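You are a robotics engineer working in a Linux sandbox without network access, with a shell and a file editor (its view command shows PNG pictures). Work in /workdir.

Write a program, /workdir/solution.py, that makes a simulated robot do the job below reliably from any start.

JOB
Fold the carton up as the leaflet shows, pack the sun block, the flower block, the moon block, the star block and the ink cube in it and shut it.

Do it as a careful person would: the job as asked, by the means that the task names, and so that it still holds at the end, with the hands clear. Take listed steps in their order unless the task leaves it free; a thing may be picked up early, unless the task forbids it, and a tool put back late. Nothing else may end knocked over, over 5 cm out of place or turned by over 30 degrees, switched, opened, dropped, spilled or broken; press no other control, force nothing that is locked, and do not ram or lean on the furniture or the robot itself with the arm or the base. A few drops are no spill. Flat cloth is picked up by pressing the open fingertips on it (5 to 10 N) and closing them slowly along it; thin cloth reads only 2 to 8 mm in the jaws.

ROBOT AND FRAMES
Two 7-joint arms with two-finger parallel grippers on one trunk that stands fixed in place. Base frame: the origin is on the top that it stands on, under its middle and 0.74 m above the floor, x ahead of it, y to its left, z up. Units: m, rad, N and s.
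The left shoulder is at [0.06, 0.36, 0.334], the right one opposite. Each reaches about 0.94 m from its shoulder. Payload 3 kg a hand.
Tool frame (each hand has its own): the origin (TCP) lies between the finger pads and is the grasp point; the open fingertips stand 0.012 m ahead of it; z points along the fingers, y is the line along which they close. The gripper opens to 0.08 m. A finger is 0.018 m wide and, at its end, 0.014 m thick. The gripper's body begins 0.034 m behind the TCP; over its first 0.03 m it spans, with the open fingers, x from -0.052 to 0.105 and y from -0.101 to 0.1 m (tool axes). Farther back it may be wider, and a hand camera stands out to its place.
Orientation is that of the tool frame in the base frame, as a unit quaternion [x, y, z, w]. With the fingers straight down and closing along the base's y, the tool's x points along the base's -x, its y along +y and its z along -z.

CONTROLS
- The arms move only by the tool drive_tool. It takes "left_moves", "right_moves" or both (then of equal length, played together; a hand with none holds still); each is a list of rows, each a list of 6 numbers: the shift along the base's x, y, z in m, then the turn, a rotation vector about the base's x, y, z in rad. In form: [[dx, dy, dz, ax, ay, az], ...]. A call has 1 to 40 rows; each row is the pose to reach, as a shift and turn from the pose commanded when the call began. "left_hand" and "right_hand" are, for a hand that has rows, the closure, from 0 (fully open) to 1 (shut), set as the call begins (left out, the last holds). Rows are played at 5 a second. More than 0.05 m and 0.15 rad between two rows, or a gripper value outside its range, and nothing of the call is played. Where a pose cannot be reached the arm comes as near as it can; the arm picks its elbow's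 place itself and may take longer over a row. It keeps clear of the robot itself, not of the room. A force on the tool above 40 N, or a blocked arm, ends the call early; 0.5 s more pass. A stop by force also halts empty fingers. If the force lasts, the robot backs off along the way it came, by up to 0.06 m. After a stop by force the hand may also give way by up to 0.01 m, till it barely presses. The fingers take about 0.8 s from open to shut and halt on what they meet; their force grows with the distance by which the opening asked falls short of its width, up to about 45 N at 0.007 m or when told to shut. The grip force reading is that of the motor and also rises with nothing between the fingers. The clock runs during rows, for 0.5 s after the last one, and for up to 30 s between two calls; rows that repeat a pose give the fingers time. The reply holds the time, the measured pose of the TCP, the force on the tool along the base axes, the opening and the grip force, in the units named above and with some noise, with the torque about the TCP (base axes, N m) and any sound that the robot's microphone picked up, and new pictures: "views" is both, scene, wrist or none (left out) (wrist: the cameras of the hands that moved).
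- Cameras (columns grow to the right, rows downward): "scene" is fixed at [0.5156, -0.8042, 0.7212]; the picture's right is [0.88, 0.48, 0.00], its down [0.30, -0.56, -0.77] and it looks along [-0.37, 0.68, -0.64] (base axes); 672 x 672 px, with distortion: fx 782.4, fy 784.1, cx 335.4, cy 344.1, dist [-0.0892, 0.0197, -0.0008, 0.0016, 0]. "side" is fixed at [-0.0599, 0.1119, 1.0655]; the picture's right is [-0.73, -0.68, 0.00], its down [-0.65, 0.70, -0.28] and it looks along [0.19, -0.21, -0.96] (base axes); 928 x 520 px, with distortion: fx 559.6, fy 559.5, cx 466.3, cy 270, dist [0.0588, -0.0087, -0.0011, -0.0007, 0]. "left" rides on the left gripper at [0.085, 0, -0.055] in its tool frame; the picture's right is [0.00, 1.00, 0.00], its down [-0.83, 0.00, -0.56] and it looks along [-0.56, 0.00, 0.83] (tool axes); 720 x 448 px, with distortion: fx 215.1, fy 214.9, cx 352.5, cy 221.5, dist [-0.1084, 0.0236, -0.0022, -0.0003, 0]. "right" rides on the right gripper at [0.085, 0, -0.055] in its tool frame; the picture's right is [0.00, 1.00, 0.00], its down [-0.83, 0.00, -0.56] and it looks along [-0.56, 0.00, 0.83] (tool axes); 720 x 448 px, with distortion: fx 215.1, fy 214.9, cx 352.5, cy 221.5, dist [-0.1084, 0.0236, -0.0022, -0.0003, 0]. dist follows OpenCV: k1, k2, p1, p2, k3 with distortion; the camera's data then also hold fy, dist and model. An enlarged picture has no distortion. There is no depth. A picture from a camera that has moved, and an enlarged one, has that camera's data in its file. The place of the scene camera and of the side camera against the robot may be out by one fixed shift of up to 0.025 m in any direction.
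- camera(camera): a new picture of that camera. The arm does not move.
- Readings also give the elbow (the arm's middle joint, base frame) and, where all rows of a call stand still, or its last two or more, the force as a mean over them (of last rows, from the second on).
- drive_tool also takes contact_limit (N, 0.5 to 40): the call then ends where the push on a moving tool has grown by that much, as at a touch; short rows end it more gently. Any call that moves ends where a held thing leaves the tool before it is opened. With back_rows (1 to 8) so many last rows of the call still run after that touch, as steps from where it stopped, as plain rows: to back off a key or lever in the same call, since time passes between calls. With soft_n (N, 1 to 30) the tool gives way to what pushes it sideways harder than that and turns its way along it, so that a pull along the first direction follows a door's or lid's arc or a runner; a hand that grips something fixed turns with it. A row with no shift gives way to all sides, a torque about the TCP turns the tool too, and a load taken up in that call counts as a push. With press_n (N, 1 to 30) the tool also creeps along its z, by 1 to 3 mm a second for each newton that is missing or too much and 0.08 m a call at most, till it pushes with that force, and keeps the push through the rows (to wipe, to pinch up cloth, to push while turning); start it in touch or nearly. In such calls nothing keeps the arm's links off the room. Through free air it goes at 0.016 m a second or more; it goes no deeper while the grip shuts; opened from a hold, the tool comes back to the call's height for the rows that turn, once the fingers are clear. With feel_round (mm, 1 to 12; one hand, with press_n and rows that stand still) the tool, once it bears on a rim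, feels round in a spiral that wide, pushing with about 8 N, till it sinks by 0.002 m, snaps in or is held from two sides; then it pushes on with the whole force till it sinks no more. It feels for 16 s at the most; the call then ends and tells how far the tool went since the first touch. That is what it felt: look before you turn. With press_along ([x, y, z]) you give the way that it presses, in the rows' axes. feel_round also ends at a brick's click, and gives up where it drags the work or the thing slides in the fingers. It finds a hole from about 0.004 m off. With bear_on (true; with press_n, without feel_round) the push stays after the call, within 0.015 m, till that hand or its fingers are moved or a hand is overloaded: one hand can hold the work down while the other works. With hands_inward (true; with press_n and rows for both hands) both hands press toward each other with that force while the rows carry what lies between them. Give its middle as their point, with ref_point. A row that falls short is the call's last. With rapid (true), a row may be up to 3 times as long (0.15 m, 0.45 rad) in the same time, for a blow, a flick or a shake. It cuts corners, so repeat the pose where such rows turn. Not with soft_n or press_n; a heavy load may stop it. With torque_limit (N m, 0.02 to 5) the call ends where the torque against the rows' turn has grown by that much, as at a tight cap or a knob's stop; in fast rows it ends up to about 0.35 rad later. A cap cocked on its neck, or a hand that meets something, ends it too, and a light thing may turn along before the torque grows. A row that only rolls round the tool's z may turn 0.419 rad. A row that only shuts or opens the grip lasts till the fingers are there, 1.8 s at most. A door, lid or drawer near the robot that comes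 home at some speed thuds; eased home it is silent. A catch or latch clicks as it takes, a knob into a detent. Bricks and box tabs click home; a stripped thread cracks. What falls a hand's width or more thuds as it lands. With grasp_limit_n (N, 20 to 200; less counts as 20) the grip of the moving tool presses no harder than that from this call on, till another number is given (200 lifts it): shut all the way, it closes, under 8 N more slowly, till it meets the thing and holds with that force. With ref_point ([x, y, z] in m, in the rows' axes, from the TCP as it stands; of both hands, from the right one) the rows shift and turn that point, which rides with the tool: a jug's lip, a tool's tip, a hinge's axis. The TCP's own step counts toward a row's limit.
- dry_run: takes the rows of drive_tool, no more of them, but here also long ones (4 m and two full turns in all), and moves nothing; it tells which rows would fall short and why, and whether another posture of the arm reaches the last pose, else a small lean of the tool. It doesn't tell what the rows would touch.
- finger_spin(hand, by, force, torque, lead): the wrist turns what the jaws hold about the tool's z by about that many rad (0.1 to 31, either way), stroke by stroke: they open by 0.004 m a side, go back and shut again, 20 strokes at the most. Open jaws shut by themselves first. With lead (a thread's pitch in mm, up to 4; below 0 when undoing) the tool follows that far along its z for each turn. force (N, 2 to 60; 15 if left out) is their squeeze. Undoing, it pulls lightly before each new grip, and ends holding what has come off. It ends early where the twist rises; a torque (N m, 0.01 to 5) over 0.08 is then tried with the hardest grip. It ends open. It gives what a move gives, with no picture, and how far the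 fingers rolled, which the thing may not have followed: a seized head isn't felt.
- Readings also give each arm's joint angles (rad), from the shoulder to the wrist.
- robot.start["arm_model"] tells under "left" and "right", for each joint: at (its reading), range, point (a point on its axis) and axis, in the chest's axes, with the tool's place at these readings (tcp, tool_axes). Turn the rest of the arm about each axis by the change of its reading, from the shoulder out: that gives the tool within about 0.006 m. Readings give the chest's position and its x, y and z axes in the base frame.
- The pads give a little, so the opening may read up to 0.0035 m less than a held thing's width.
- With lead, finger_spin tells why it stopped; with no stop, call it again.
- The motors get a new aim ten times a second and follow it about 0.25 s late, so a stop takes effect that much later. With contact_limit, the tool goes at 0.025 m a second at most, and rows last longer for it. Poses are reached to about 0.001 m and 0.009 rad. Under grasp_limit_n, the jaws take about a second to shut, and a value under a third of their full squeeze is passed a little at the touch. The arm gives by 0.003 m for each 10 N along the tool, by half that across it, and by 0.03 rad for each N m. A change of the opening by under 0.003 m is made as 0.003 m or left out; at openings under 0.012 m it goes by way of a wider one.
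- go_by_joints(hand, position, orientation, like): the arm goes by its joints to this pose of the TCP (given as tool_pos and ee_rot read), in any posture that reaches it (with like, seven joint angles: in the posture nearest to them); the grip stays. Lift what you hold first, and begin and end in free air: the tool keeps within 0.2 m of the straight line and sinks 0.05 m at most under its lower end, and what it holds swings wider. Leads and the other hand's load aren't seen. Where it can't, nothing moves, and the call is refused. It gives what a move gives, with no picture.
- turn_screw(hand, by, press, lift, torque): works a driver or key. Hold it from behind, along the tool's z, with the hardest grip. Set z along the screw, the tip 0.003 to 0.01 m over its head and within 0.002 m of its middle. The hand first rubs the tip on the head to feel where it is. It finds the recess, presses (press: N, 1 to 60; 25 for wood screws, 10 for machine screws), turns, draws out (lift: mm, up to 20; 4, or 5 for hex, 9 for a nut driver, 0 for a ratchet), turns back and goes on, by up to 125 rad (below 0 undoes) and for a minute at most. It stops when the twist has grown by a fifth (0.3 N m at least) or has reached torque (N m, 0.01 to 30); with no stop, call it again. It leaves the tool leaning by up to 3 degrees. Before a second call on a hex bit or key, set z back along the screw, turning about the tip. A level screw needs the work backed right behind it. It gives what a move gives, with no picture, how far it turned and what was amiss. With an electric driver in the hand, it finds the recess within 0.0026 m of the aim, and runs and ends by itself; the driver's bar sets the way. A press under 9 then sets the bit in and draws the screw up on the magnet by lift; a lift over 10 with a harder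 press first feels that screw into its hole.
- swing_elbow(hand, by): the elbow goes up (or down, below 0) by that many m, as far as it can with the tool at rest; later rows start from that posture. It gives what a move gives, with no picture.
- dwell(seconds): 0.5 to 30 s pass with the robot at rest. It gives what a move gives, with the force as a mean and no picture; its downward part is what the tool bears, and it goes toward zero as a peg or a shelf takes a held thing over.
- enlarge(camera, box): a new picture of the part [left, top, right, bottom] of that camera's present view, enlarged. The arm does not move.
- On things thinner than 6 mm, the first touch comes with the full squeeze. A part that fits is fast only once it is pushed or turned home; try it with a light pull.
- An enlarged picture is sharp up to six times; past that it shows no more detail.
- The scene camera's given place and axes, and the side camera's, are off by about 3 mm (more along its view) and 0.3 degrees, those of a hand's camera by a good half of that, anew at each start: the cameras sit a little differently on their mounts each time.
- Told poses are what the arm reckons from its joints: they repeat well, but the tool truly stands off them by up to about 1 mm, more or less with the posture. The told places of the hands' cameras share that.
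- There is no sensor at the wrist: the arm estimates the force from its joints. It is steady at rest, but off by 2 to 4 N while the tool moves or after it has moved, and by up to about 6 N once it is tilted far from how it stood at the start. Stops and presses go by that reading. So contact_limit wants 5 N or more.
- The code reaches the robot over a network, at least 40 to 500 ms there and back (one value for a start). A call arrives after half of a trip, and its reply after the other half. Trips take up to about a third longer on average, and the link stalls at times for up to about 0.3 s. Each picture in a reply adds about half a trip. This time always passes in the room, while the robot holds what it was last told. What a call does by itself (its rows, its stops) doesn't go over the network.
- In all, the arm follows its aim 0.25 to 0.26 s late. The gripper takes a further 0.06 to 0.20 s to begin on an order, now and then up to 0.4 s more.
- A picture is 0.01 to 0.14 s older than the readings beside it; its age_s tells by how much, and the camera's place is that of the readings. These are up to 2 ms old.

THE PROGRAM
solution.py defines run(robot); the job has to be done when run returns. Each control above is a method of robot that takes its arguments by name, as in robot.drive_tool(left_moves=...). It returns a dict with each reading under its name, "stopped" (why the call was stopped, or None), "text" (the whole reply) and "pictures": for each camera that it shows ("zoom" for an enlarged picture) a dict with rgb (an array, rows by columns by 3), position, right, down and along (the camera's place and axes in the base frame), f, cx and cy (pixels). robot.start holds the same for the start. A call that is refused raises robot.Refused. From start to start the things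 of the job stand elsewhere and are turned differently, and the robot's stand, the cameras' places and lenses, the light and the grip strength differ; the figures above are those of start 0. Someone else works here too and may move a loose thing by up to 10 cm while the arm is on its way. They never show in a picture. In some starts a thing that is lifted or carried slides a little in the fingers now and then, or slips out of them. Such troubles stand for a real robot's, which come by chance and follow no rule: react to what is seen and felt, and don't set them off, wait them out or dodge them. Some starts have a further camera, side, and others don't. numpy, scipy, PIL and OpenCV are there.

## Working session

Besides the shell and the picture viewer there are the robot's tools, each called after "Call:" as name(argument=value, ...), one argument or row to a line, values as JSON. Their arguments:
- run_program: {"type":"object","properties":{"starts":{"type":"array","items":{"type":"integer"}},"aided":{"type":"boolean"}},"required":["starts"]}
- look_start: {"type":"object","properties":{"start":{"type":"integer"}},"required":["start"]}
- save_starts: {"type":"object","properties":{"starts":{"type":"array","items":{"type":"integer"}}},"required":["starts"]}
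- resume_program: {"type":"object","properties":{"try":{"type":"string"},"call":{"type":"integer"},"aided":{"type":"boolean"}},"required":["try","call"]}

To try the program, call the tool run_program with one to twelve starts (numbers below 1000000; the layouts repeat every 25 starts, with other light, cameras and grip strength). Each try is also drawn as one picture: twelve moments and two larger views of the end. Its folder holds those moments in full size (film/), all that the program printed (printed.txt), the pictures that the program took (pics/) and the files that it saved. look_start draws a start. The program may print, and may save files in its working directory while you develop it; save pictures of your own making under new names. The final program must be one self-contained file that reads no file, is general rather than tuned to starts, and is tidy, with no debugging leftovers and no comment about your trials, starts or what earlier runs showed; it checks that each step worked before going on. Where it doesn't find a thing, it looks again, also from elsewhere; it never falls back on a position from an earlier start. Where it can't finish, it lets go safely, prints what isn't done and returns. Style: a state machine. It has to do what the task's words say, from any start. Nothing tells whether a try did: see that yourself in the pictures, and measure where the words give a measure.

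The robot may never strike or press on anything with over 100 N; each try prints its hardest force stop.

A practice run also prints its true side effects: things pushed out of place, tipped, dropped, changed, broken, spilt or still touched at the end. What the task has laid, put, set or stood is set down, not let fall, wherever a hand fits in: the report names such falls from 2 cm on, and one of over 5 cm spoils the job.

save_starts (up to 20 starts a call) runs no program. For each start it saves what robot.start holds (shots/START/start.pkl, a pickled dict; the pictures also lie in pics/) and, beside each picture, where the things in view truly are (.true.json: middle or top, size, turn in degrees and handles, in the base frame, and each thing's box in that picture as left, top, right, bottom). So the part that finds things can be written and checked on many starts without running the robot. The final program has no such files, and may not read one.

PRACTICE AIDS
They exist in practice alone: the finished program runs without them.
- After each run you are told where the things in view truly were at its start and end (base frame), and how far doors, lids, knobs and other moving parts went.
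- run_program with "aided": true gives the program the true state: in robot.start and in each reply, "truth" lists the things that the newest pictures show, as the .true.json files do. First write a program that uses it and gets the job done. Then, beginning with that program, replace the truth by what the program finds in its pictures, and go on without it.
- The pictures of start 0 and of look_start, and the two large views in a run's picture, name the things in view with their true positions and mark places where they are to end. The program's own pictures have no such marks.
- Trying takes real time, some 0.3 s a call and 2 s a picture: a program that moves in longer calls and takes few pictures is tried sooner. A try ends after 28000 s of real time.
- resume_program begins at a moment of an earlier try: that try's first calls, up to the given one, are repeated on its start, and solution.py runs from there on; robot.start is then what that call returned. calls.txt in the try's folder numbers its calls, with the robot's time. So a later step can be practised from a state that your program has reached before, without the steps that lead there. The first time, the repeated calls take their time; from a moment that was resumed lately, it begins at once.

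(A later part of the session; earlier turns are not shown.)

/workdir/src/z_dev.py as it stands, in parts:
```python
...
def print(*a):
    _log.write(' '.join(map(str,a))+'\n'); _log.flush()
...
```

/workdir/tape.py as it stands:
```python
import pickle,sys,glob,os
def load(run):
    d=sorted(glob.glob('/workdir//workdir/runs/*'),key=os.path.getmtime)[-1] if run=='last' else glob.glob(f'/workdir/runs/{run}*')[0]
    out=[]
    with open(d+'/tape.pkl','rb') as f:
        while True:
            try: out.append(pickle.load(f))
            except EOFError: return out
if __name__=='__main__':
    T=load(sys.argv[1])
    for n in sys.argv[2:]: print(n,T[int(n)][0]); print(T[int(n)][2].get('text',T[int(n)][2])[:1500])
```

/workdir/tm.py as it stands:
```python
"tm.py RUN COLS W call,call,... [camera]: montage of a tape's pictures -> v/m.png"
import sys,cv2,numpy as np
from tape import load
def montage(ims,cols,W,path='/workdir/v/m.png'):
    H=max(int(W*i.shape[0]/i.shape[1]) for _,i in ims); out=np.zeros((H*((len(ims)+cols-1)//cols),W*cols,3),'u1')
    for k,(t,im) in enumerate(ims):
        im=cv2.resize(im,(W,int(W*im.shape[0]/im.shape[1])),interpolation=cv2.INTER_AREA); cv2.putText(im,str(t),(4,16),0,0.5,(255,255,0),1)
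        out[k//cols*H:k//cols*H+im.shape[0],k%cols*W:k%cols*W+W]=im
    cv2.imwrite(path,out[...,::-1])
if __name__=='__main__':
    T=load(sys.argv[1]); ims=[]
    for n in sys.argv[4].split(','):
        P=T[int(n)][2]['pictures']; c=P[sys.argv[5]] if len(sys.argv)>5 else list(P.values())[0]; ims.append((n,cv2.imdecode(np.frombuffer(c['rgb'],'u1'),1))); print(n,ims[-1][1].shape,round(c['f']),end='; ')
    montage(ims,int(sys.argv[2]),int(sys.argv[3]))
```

Call:
save_starts(
  starts=[120,121,122,123,124,125,126,127,128,129,130,131,132,133,134,135,136,137,138,139],
)

```text
shots/120: start.pkl, pics/000_scene.true.json, pics/000_right.true.json, pics/000_left.true.json, pics/000_side.true.json
shots/121: start.pkl, pics/000_scene.true.json, pics/000_right.true.json, pics/000_left.true.json, pics/000_side.true.json
shots/122: start.pkl, pics/000_scene.true.json, pics/000_right.true.json, pics/000_left.true.json, pics/000_side.true.json
shots/123: start.pkl, pics/000_scene.true.json, pics/000_right.true.json, pics/000_left.true.json, pics/000_side.true.json
shots/124: start.pkl, pics/000_scene.true.json, pics/000_right.true.json, pics/000_left.true.json, pics/000_side.true.json
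shots/125: start.pkl, pics/000_scene.true.json, pics/000_right.true.json, pics/000_left.true.json, pics/000_side.true.json
shots/126: start.pkl, pics/000_scene.true.json, pics/000_right.true.json, pics/000_left.true.json, pics/000_side.true.json
shots/127: start.pkl, pics/000_scene.true.json, pics/000_right.true.json, pics/000_left.true.json, pics/000_side.true.json
shots/128: start.pkl, pics/000_scene.true.json, pics/000_right.true.json, pics/000_left.true.json, pics/000_side.true.json
shots/129: start.pkl, pics/000_scene.true.json, pics/000_right.true.json, pics/000_left.true.json, pics/000_side.true.json
shots/130: start.pkl, pics/000_scene.true.json, pics/000_right.true.json, pics/000_left.true.json, pics/000_side.true.json
shots/131: start.pkl, pics/000_scene.true.json, pics/000_right.true.json, pics/000_left.true.json, pics/000_side.true.json
shots/132: start.pkl, pics/000_scene.true.json, pics/000_right.true.json, pics/000_left.true.json, pics/000_side.true.json
shots/133: start.pkl, pics/000_scene.true.json, pics/000_right.true.json, pics/000_left.true.json, pics/000_side.true.json
shots/134: start.pkl, pics/000_scene.true.json, pics/000_right.true.json, pics/000_left.true.json, pics/000_side.true.json
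shots/135: start.pkl, pics/000_scene.true.json, pics/000_right.true.json, pics/000_left.true.json, pics/000_side.true.json
shots/136: start.pkl, pics/000_scene.true.json, pics/000_right.true.json, pics/000_left.true.json, pics/000_side.true.json
shots/137: start.pkl, pics/000_scene.true.json, pics/000_right.true.json, pics/000_left.true.json, pics/000_side.true.json
shots/138: start.pkl, pics/000_scene.true.json, pics/000_right.true.json, pics/000_left.true.json, pics/000_side.true.json
shots/139: start.pkl, pics/000_scene.true.json, pics/000_right.true.json, pics/000_left.true.json, pics/000_side.true.json
```

Call:
save_starts(
  starts=[140,141,142,143,144,145,146,147,148,149,150,151,152,153,154,155,156,157,158,159],
)

```text
shots/140: start.pkl, pics/000_scene.true.json, pics/000_right.true.json, pics/000_left.true.json, pics/000_side.true.json
shots/141: start.pkl, pics/000_scene.true.json, pics/000_right.true.json, pics/000_left.true.json, pics/000_side.true.json
shots/142: start.pkl, pics/000_scene.true.json, pics/000_right.true.json, pics/000_left.true.json, pics/000_side.true.json
shots/143: start.pkl, pics/000_scene.true.json, pics/000_right.true.json, pics/000_left.true.json, pics/000_side.true.json
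shots/144: start.pkl, pics/000_scene.true.json, pics/000_right.true.json, pics/000_left.true.json, pics/000_side.true.json
shots/145: start.pkl, pics/000_scene.true.json, pics/000_right.true.json, pics/000_left.true.json, pics/000_side.true.json
shots/146: start.pkl, pics/000_scene.true.json, pics/000_right.true.json, pics/000_left.true.json, pics/000_side.true.json
shots/147: start.pkl, pics/000_scene.true.json, pics/000_right.true.json, pics/000_left.true.json, pics/000_side.true.json
shots/148: start.pkl, pics/000_scene.true.json, pics/000_right.true.json, pics/000_left.true.json, pics/000_side.true.json
shots/149: start.pkl, pics/000_scene.true.json, pics/000_right.true.json, pics/000_left.true.json, pics/000_side.true.json
shots/150: start.pkl, pics/000_scene.true.json, pics/000_right.true.json, pics/000_left.true.json, pics/000_side.true.json
shots/151: start.pkl, pics/000_scene.true.json, pics/000_right.true.json, pics/000_left.true.json, pics/000_side.true.json
shots/152: start.pkl, pics/000_scene.true.json, pics/000_right.true.json, pics/000_left.true.json, pics/000_side.true.json
shots/153: start.pkl, pics/000_scene.true.json, pics/000_right.true.json, pics/000_left.true.json, pics/000_side.true.json
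shots/154: start.pkl, pics/000_scene.true.json, pics/000_right.true.json, pics/000_left.true.json, pics/000_side.true.json
shots/155: start.pkl, pics/000_scene.true.json, pics/000_right.true.json, pics/000_left.true.json, pics/000_side.true.json
shots/156: start.pkl, pics/000_scene.true.json, pics/000_right.true.json, pics/000_left.true.json, pics/000_side.true.json
shots/157: start.pkl, pics/000_scene.true.json, pics/000_right.true.json, pics/000_left.true.json, pics/000_side.true.json
shots/158: start.pkl, pics/000_scene.true.json, pics/000_right.true.json, pics/000_left.true.json, pics/000_side.true.json
shots/159: start.pkl, pics/000_scene.true.json, pics/000_right.true.json, pics/000_left.true.json, pics/000_side.true.json
```

```bash
cd /workdir && python3 - <<'E'
import json,glob,pickle,numpy as np
from tm import montage
ims=[]
S=sorted((int(x.split('/')[1]) for x in glob.glob('shots/*')),key=lambda s:(s%25,s))
for s in S:
    T={}
    for g in glob.glob(f'shots/{s}/pics/*.true.json'):
        for t in json.load(open(g))['things']: T[t['name']]=t
    def p(n):
        t=T.get(n); 
        return '-' if not t else f"({t['centre'][0]*1000:.0f},{t['centre'][1]*1000:.0f},{t['yaw']%360:.0f})"
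    d=pickle.load(open(f'shots/{s}/start.pkl','rb'))
    print(s%25,s,p('carton'),p('ink cube'),p('box folding leaflet'),p('blue basket'),'z%.0f'%(T['carton']['centre'][2]*1000) if 'carton' in T else '', np.round(np.array(d['left_tool_pos'])*1000).astype(int),np.round(np.array(d['right_tool_pos'])*1000).astype(int))
    if s>=100: ims.append((s,d['pictures']['side']['rgb']))
montage(sorted(ims,key=lambda x:x[0]),8,250)
E
```

```text
0 0 (136,-174,165) (175,106,275) (461,-238,264) (478,290,270) z2 [562 346 290] [ 628 -149  297]
0 25 (136,-174,165) (175,106,275) (461,-238,264) (478,290,270) z2 [484 331 278] [ 515 -175  313]
0 50 (136,-174,165) (175,106,275) (461,-238,264) (478,290,270) z2 [521 355 292] [ 637 -205  323]
0 100 (136,-174,165) (175,106,275) (461,-238,264) (478,290,270) z2 [494 276 313] [ 546 -126  307]
0 125 (136,-174,165) (175,106,275) (461,-238,264) (478,290,270) z2 [561 369 275] [ 653 -205  330]
0 150 (136,-174,165) (175,106,275) (461,-238,264) (478,290,270) z2 [452 267 322] [ 588 -200  269]
1 1 (144,151,356) (129,-137,88) - - z2 [557  54 338] [ 445 -514  342]
1 26 (144,151,356) (129,-137,88) - - z2 [601  46 301] [ 513 -434  250]
1 101 (144,151,356) (129,-137,88) - - z2 [516 -11 294] [ 488 -427  337]
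1 126 (144,151,356) (129,-137,88) - - z2 [579  42 317] [ 458 -455  337]
1 151 (144,151,356) (129,-137,88) - - z2 [484 -29 274] [ 443 -509  343]
2 2 (129,-153,181) (164,118,272) (473,-155,276) (478,290,270) z2 [548 389 241] [580 -76 280]
2 102 (129,-153,181) (164,118,272) (473,-155,276) (478,290,270) z2 [480 435 314] [ 622 -151  329]
2 127 (129,-153,181) (164,118,272) (473,-155,276) (478,290,270) z2 [493 457 287] [ 671 -151  236]
2 152 (129,-153,181) (164,118,272) (473,-155,276) (478,290,270) z2 [483 356 274] [ 626 -104  238]
3 3 (146,-139,166) (149,112,268) (452,-194,259) (478,290,270) z2 [586 314 316] [ 605 -115  295]
3 103 (146,-139,166) (149,112,268) (452,-194,259) (478,290,270) z2 [523 260 316] [ 565 -166  293]
3 128 (146,-139,166) (149,112,268) (452,-194,259) (478,290,270) z2 [572 275 248] [ 604 -151  329]
3 153 (146,-139,166) (149,112,268) (452,-194,259) (478,290,270) z2 [536 341 290] [ 524 -197  282]
4 4 (123,-158,151) (193,110,269) (423,-196,270) (478,290,270) z2 [550 289 321] [ 547 -222  308]
4 104 (123,-158,151) (193,110,269) (423,-196,270) (478,290,270) z2 [606 289 232] [ 531 -232  324]
4 129 (123,-158,151) (193,110,269) (423,-196,270) (478,290,270) z2 [622 255 236] [ 529 -240  342]
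4 154 (123,-158,151) (193,110,269) (423,-196,270) (478,290,270) z2 [575 302 266] [ 601 -193  335]
5 5 (183,-108,214) (143,144,275) (510,-51,271) (478,340,270) z2 [482 404 336] [529 -43 328]
5 105 (183,-108,214) (143,144,275) (510,-51,271) (478,340,270) z2 [515 452 320] [529 -68 332]
5 130 (183,-108,214) (143,144,275) (510,-51,271) (478,340,270) z2 [477 474 342] [552 -20 314]
5 155 (183,-108,214) (143,144,275) (510,-51,271) (478,340,270) z2 [510 437 264] [513 -99 268]
6 6 (137,-119,174) (191,104,266) (421,-248,272) (478,290,270) z2 [625 293 335] [ 648 -197  252]
6 106 (137,-119,174) (191,104,266) (421,-248,272) (478,290,270) z2 [519 235 337] [ 625 -185  314]
6 131 (137,-119,174) (191,104,266) (421,-248,272) (478,290,270) z2 [501 316 310] [ 511 -204  263]
6 156 (137,-119,174) (191,104,266) (421,-248,272) (478,290,270) z2 [589 263 317] [ 618 -132  296]
7 7 (107,-188,162) (157,114,275) (401,-256,269) (478,290,270) z2 [519 426 234] [ 593 -184  329]
7 107 (107,-188,162) (157,114,275) (401,-256,269) (478,290,270) z2 [529 357 317] [ 516 -137  260]
7 132 (107,-189,162) (157,114,275) (401,-256,268) (478,290,270) z2 [454 366 338] [ 642 -190  265]
7 157 (107,-189,162) (157,114,275) (401,-256,268) (478,290,270) z2 [474 312 313] [ 575 -114  312]
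8 8 (130,-146,172) (165,138,273) (400,-226,265) (478,340,270) z2 [486 392 285] [ 643 -168  241]
8 108 (130,-146,172) (165,138,273) (400,-226,265) (478,340,270) z2 [474 298 292] [555 -75 320]
8 133 (130,-146,172) (165,138,273) (400,-226,265) (478,340,270) z2 [544 328 251] [695 -74 245]
8 158 (130,-146,172) (165,138,273) (400,-226,265) (478,340,270) z2 [483 283 288] [ 576 -113  312]
9 9 (191,-113,148) (162,149,263) (497,-111,261) (478,340,270) z2 [509 438 295] [628 -41 336]
9 109 (191,-113,148) (162,149,263) (497,-111,261) (478,340,270) z2 [519 426 243] [ 475 -101  245]
9 134 (191,-113,148) (162,149,263) (497,-111,261) (478,340,270) z2 [481 317 274] [ 610 -111  255]
9 159 (191,-113,148) (162,149,263) (497,-111,261) (478,340,270) z2 [508 439 280] [ 612 -118  321]
10 10 (162,-109,187) (181,136,273) (496,-122,277) (478,340,270) z2 [438 360 332] [606 -89 287]
10 110 (162,-109,187) (181,137,273) (496,-121,277) (478,340,270) z2 [579 354 299] [568 -59 289]
10 135 (162,-109,187) (181,136,273) (496,-122,277) (478,340,270) z2 [466 324 310] [514 -57 279]
11 11 (138,-196,184) (147,113,270) (445,-177,279) (478,290,270) z2 [527 290 276] [ 587 -165  284]
11 111 (138,-196,184) (147,113,270) (445,-177,279) (478,290,270) z2 [540 400 242] [ 550 -101  300]
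11 136 (138,-196,184) (147,113,270) (445,-177,279) (478,290,270) z2 [564 322 244] [ 643 -161  288]
12 12 (190,-155,172) (171,139,265) (500,-56,276) (478,340,270) z2 [493 346 316] [679 -40 244]
12 112 (190,-155,172) (171,139,265) (500,-56,276) (478,340,270) z2 [510 437 280] [647 -51 256]
12 137 (190,-155,172) (171,139,265) (500,-56,276) (478,340,270) z2 [534 408 244] [648 -47 340]
13 13 (116,-143,170) (183,105,275) (414,-175,269) (478,290,270) z2 [513 434 267] [622 -74 274]
13 113 (116,-142,170) (183,105,275) (414,-175,269) (478,290,270) z2 [531 351 304] [660 -98 253]
13 138 (116,-143,170) (183,105,275) (414,-175,269) (478,290,270) z2 [554 316 276] [590 -85 313]
14 14 (207,-119,167) (191,127,259) (519,-86,269) (478,340,270) z2 [531 412 245] [ 598 -130  292]
14 114 (207,-119,167) (191,127,259) (519,-86,269) (478,340,270) z2 [506 324 271] [ 595 -202  301]
14 139 (207,-119,167) (191,127,259) (519,-86,269) (478,340,270) z2 [457 249 313] [ 589 -111  267]
15 15 (161,-119,189) (154,130,273) (524,-63,269) (478,340,270) z2 [499 395 341] [598  11 233]
15 115 (161,-119,189) (154,130,273) (524,-63,269) (478,340,270) z2 [405 431 244] [593 -69 275]
15 140 (161,-119,189) (154,130,273) (524,-63,269) (478,340,270) z2 [471 438 326] [668 -16 268]
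16 16 (134,-138,181) (139,140,256) (423,-174,264) (478,340,270) z2 [439 469 342] [486   6 291]
16 116 (134,-138,181) (139,140,256) (424,-174,264) (478,340,270) z2 [446 526 262] [618 -32 262]
16 141 (134,-138,181) (139,140,256) (423,-174,264) (478,340,270) z2 [475 509 342] [529 -27 332]
17 17 (150,-178,169) (129,104,272) (453,-193,282) (478,290,270) z2 [530 170 296] [ 509 -256  334]
17 117 (150,-178,169) (129,104,272) (453,-193,282) (478,290,270) z2 [618 233 262] [ 495 -249  308]
17 142 (150,-178,169) (129,104,272) (453,-193,282) (478,290,270) z2 [605 317 261] [ 655 -241  278]
18 18 (158,-137,147) (154,145,264) (419,-222,264) (478,340,270) z2 [556 423 304] [598 -54 278]
18 118 (158,-137,147) (154,145,264) (419,-222,264) (478,340,270) z2 [434 350 335] [636 -86 310]
18 143 (158,-137,147) (154,145,264) (418,-223,264) (478,340,270) z2 [504 443 237] [ 639 -116  245]
19 19 (179,-134,173) (170,147,268) (514,-87,271) (478,340,270) z2 [519 427 326] [559 -40 320]
19 119 (179,-134,173) (170,147,268) (514,-86,271) (478,340,270) z2 [513 433 258] [542 -73 277]
19 144 (179,-134,173) (170,147,268) (514,-87,271) (478,340,270) z2 [554 417 234] [561 -69 334]
20 20 (244,-93,195) (162,153,265) (515,-46,272) (478,340,270) z2 [366 409 301] [618  41 279]
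20 120 (244,-93,195) (162,153,265) (515,-46,272) (478,340,270) z2 [493 455 255] [524  -5 241]
20 145 (244,-94,195) (162,153,265) (515,-46,272) (478,340,270) z2 [477 474 272] [627  63 300]
21 21 (152,-149,166) (144,128,278) (432,-184,258) (478,340,270) z2 [481 296 306] [ 681 -136  250]
21 121 (152,-149,166) (144,128,278) (432,-184,258) (478,340,270) z2 [483 290 342] [ 540 -130  324]
21 146 (152,-149,166) (144,128,278) (432,-184,258) (478,340,270) z2 [553 344 338] [ 616 -100  253]
22 22 (179,-177,208) (163,111,264) (482,-206,281) (478,290,270) z2 [624 252 244] [ 606 -283  277]
22 122 (179,-177,208) (163,111,265) (482,-206,281) (478,290,270) z2 [551 267 297] [ 541 -219  312]
22 147 (179,-177,208) (163,111,264) (482,-206,281) (478,290,270) z2 [601 223 300] [ 572 -177  254]
23 23 (167,-91,160) (167,141,269) (462,-50,273) (478,340,270) z2 [504 459 332] [405 -69 234]
23 123 (167,-91,160) (167,141,269) (462,-50,273) (478,340,270) z2 [472 346 288] [484 -27 315]
23 148 (167,-90,160) (167,141,269) (462,-50,273) (478,340,270) z2 [445 364 333] [688 -38 242]
24 24 (169,130,15) (119,-150,96) - - z2 [580  24 240] [ 448 -369  298]
24 124 (169,130,15) (119,-150,96) - - z2 [553  56 299] [ 553 -419  260]
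24 149 (169,130,15) (119,-150,96) - - z2 [607 114 249] [ 482 -446  343]
```

View /workdir/v/m.png

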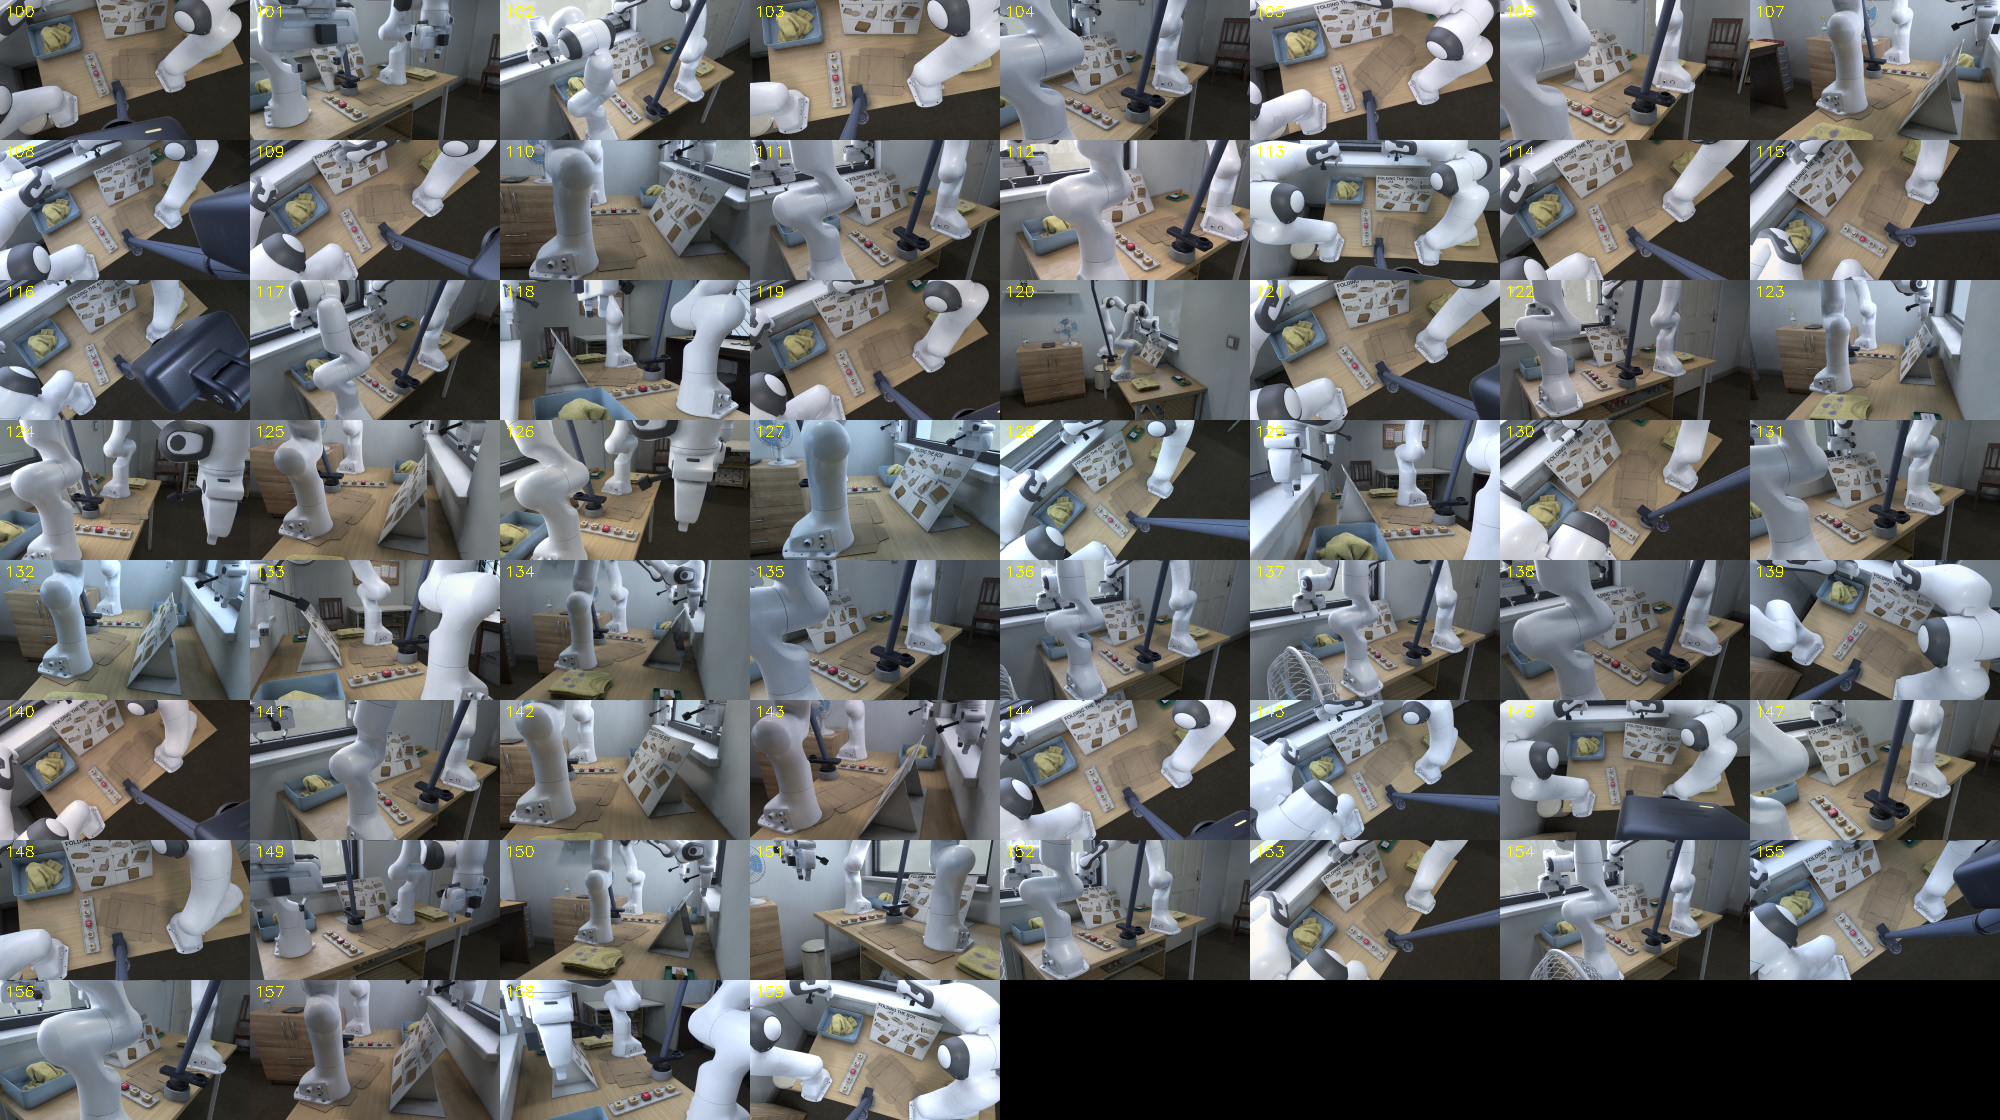

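```bash
cd /workdir && ./mk && python3 tm.py 067 2 900 4,31,80,148,191,234
```

```text
ok None
4 (448, 720, 3) 215; 31 (450, 720, 3) 306; 80 (450, 720, 3) 380; 148 (450, 720, 3) 379; 191 (450, 720, 3) 400; 234 (450, 720, 3) 415; 
```

View /workdir/v/m.png

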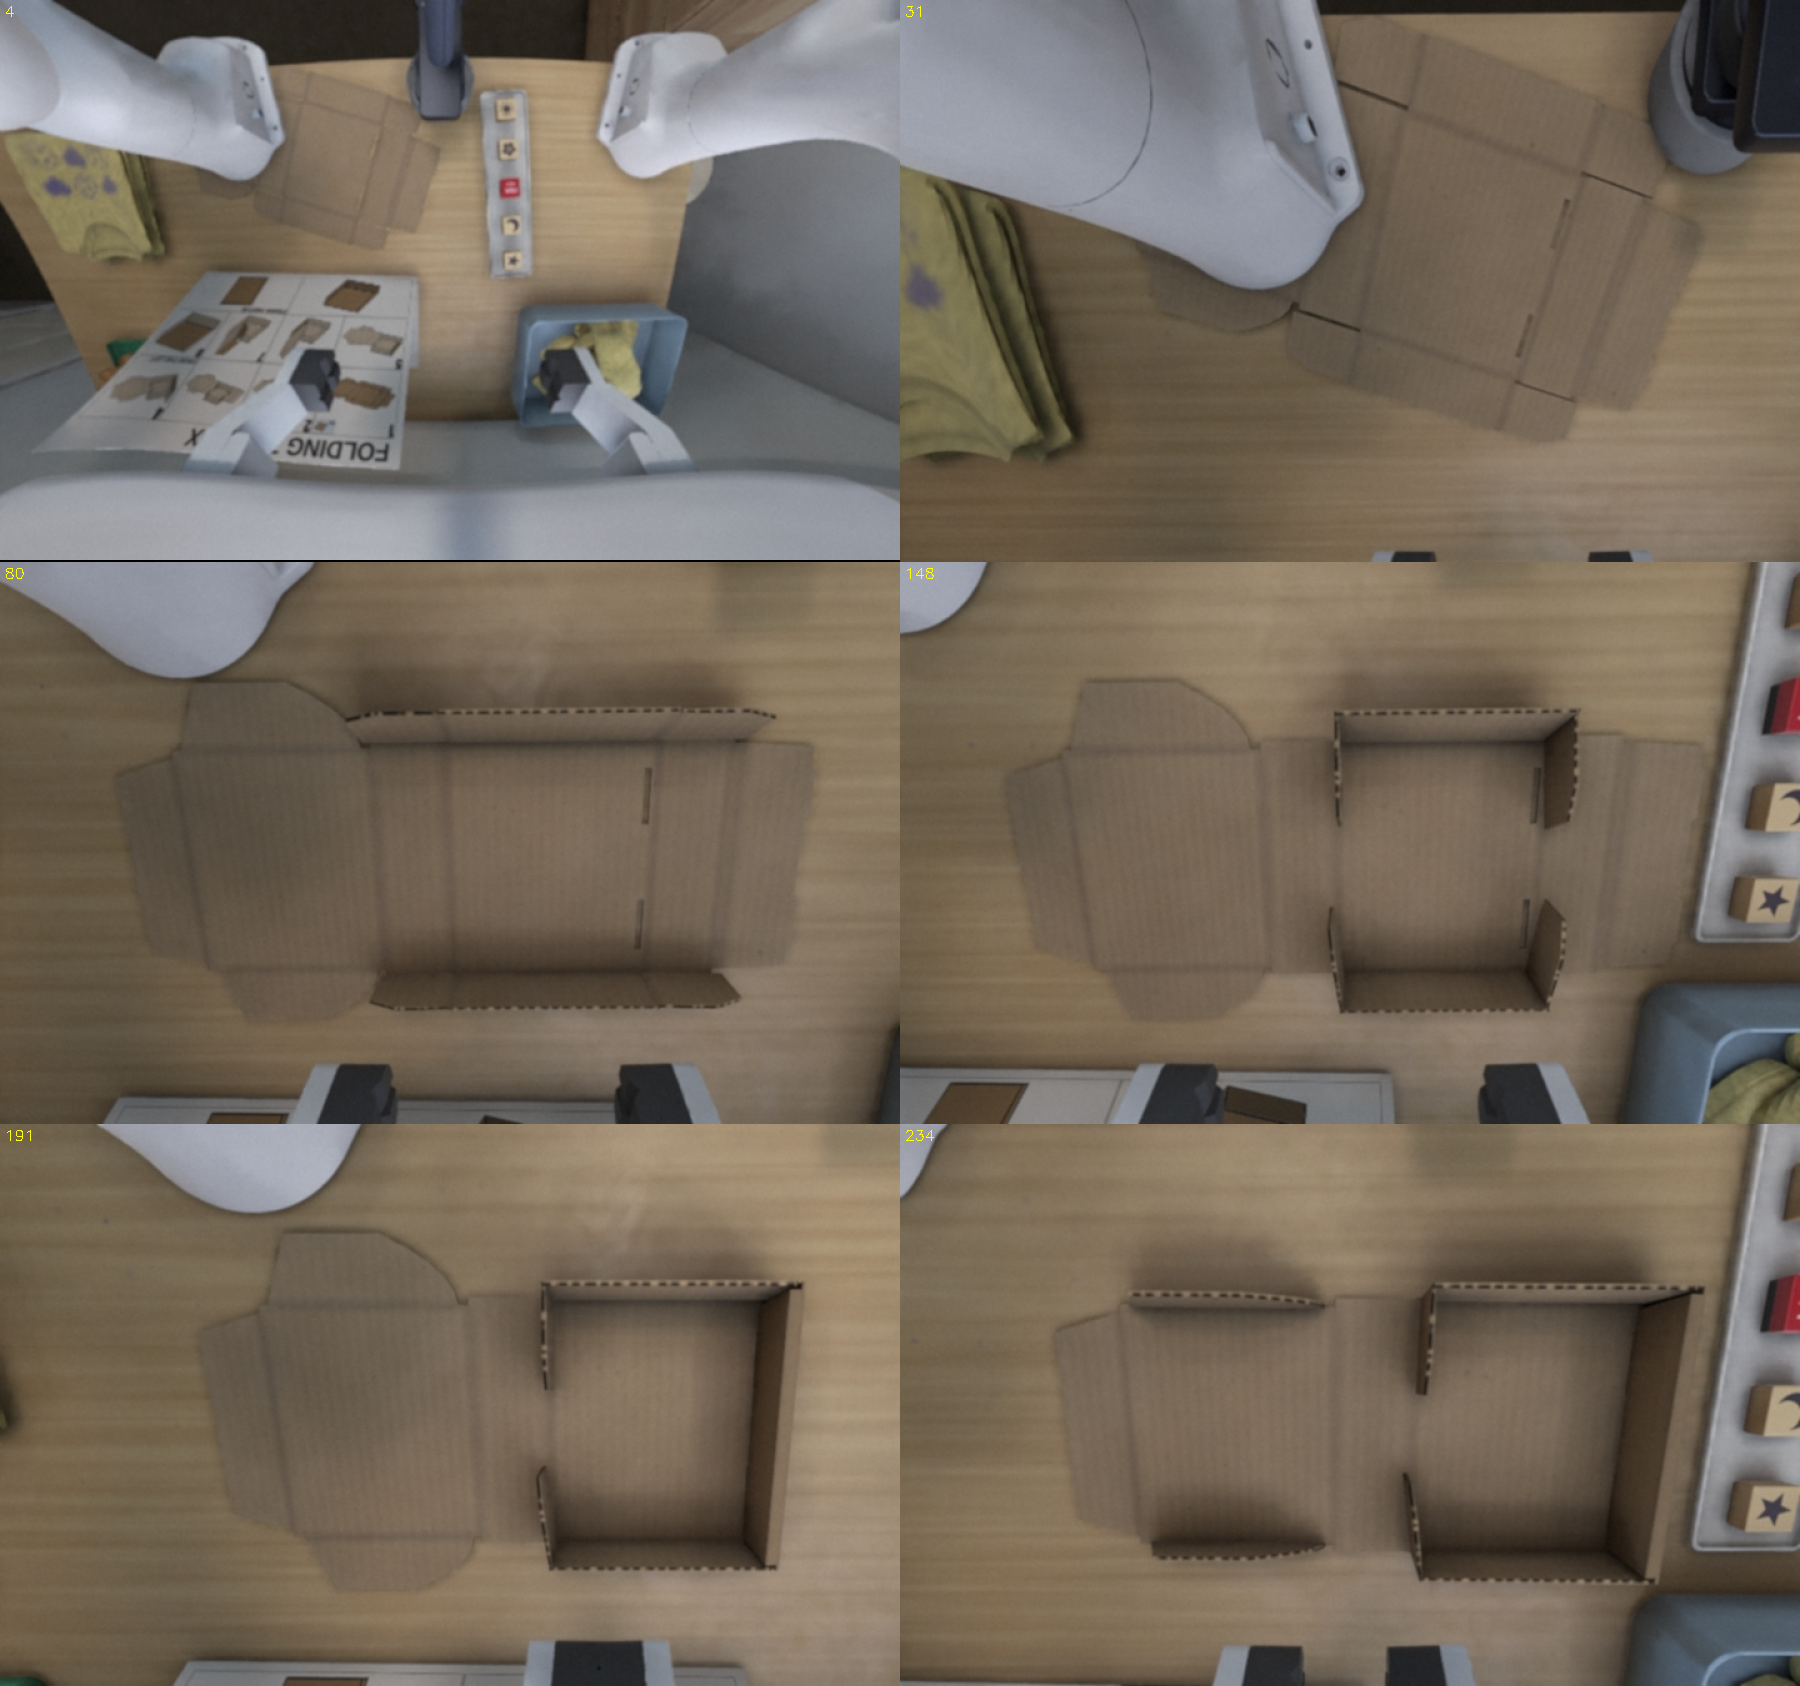

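```bash
cd /workdir && python3 - <<'E'
import pickle,numpy as np,cv2
from tm import montage
ims=[]
for s in range(100,112):
    d=pickle.load(open(f'shots/{s}/start.pkl','rb'))
    for c in ('left',):
        P=d['pictures'][c]; 
        print(s,c,P['rgb'].shape,round(P['f'],1),round(P['cx'],1),round(P['cy'],1),np.round(P['dist'],3))
        K=np.array([[P['f'],0,P['cx']],[0,P['fy'],P['cy']],[0,0,1]]); K2=np.array([[600,0,450],[0,600,-80],[0,0,1.]])
        m=cv2.initUndistortRectifyMap(K,np.array(P['dist']),None,K2,(900,360),cv2.CV_32FC1)
        im=cv2.remap(P['rgb'],*m,cv2.INTER_CUBIC)
        for x in (150,750): cv2.line(im,(x,0),(x,359),(255,0,0))
        cv2.line(im,(0,100),(899,100),(255,0,0))
        ims.append((s,im))
montage(ims,3,640)
E
```

```text
100 left (448, 720, 3) 215.1 352.5 221.5 [-0.108  0.024 -0.002 -0.     0.   ]
101 left (448, 720, 3) 215.1 352.5 221.5 [-0.108  0.024 -0.002 -0.     0.   ]
102 left (448, 720, 3) 215.1 352.5 221.5 [-0.108  0.024 -0.002 -0.     0.   ]
103 left (448, 720, 3) 215.1 352.5 221.5 [-0.108  0.024 -0.002 -0.     0.   ]
104 left (448, 720, 3) 215.1 352.5 221.5 [-0.108  0.024 -0.002 -0.     0.   ]
105 left (448, 720, 3) 215.1 352.5 221.5 [-0.108  0.024 -0.002 -0.     0.   ]
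106 left (448, 720, 3) 215.1 352.5 221.5 [-0.108  0.024 -0.002 -0.     0.   ]
107 left (448, 720, 3) 215.1 352.5 221.5 [-0.108  0.024 -0.002 -0.     0.   ]
108 left (448, 720, 3) 215.1 352.5 221.5 [-0.108  0.024 -0.002 -0.     0.   ]
109 left (448, 720, 3) 215.1 352.5 221.5 [-0.108  0.024 -0.002 -0.     0.   ]
110 left (448, 720, 3) 215.1 352.5 221.5 [-0.108  0.024 -0.002 -0.     0.   ]
111 left (448, 720, 3) 215.1 352.5 221.5 [-0.108  0.024 -0.002 -0.     0.   ]
```

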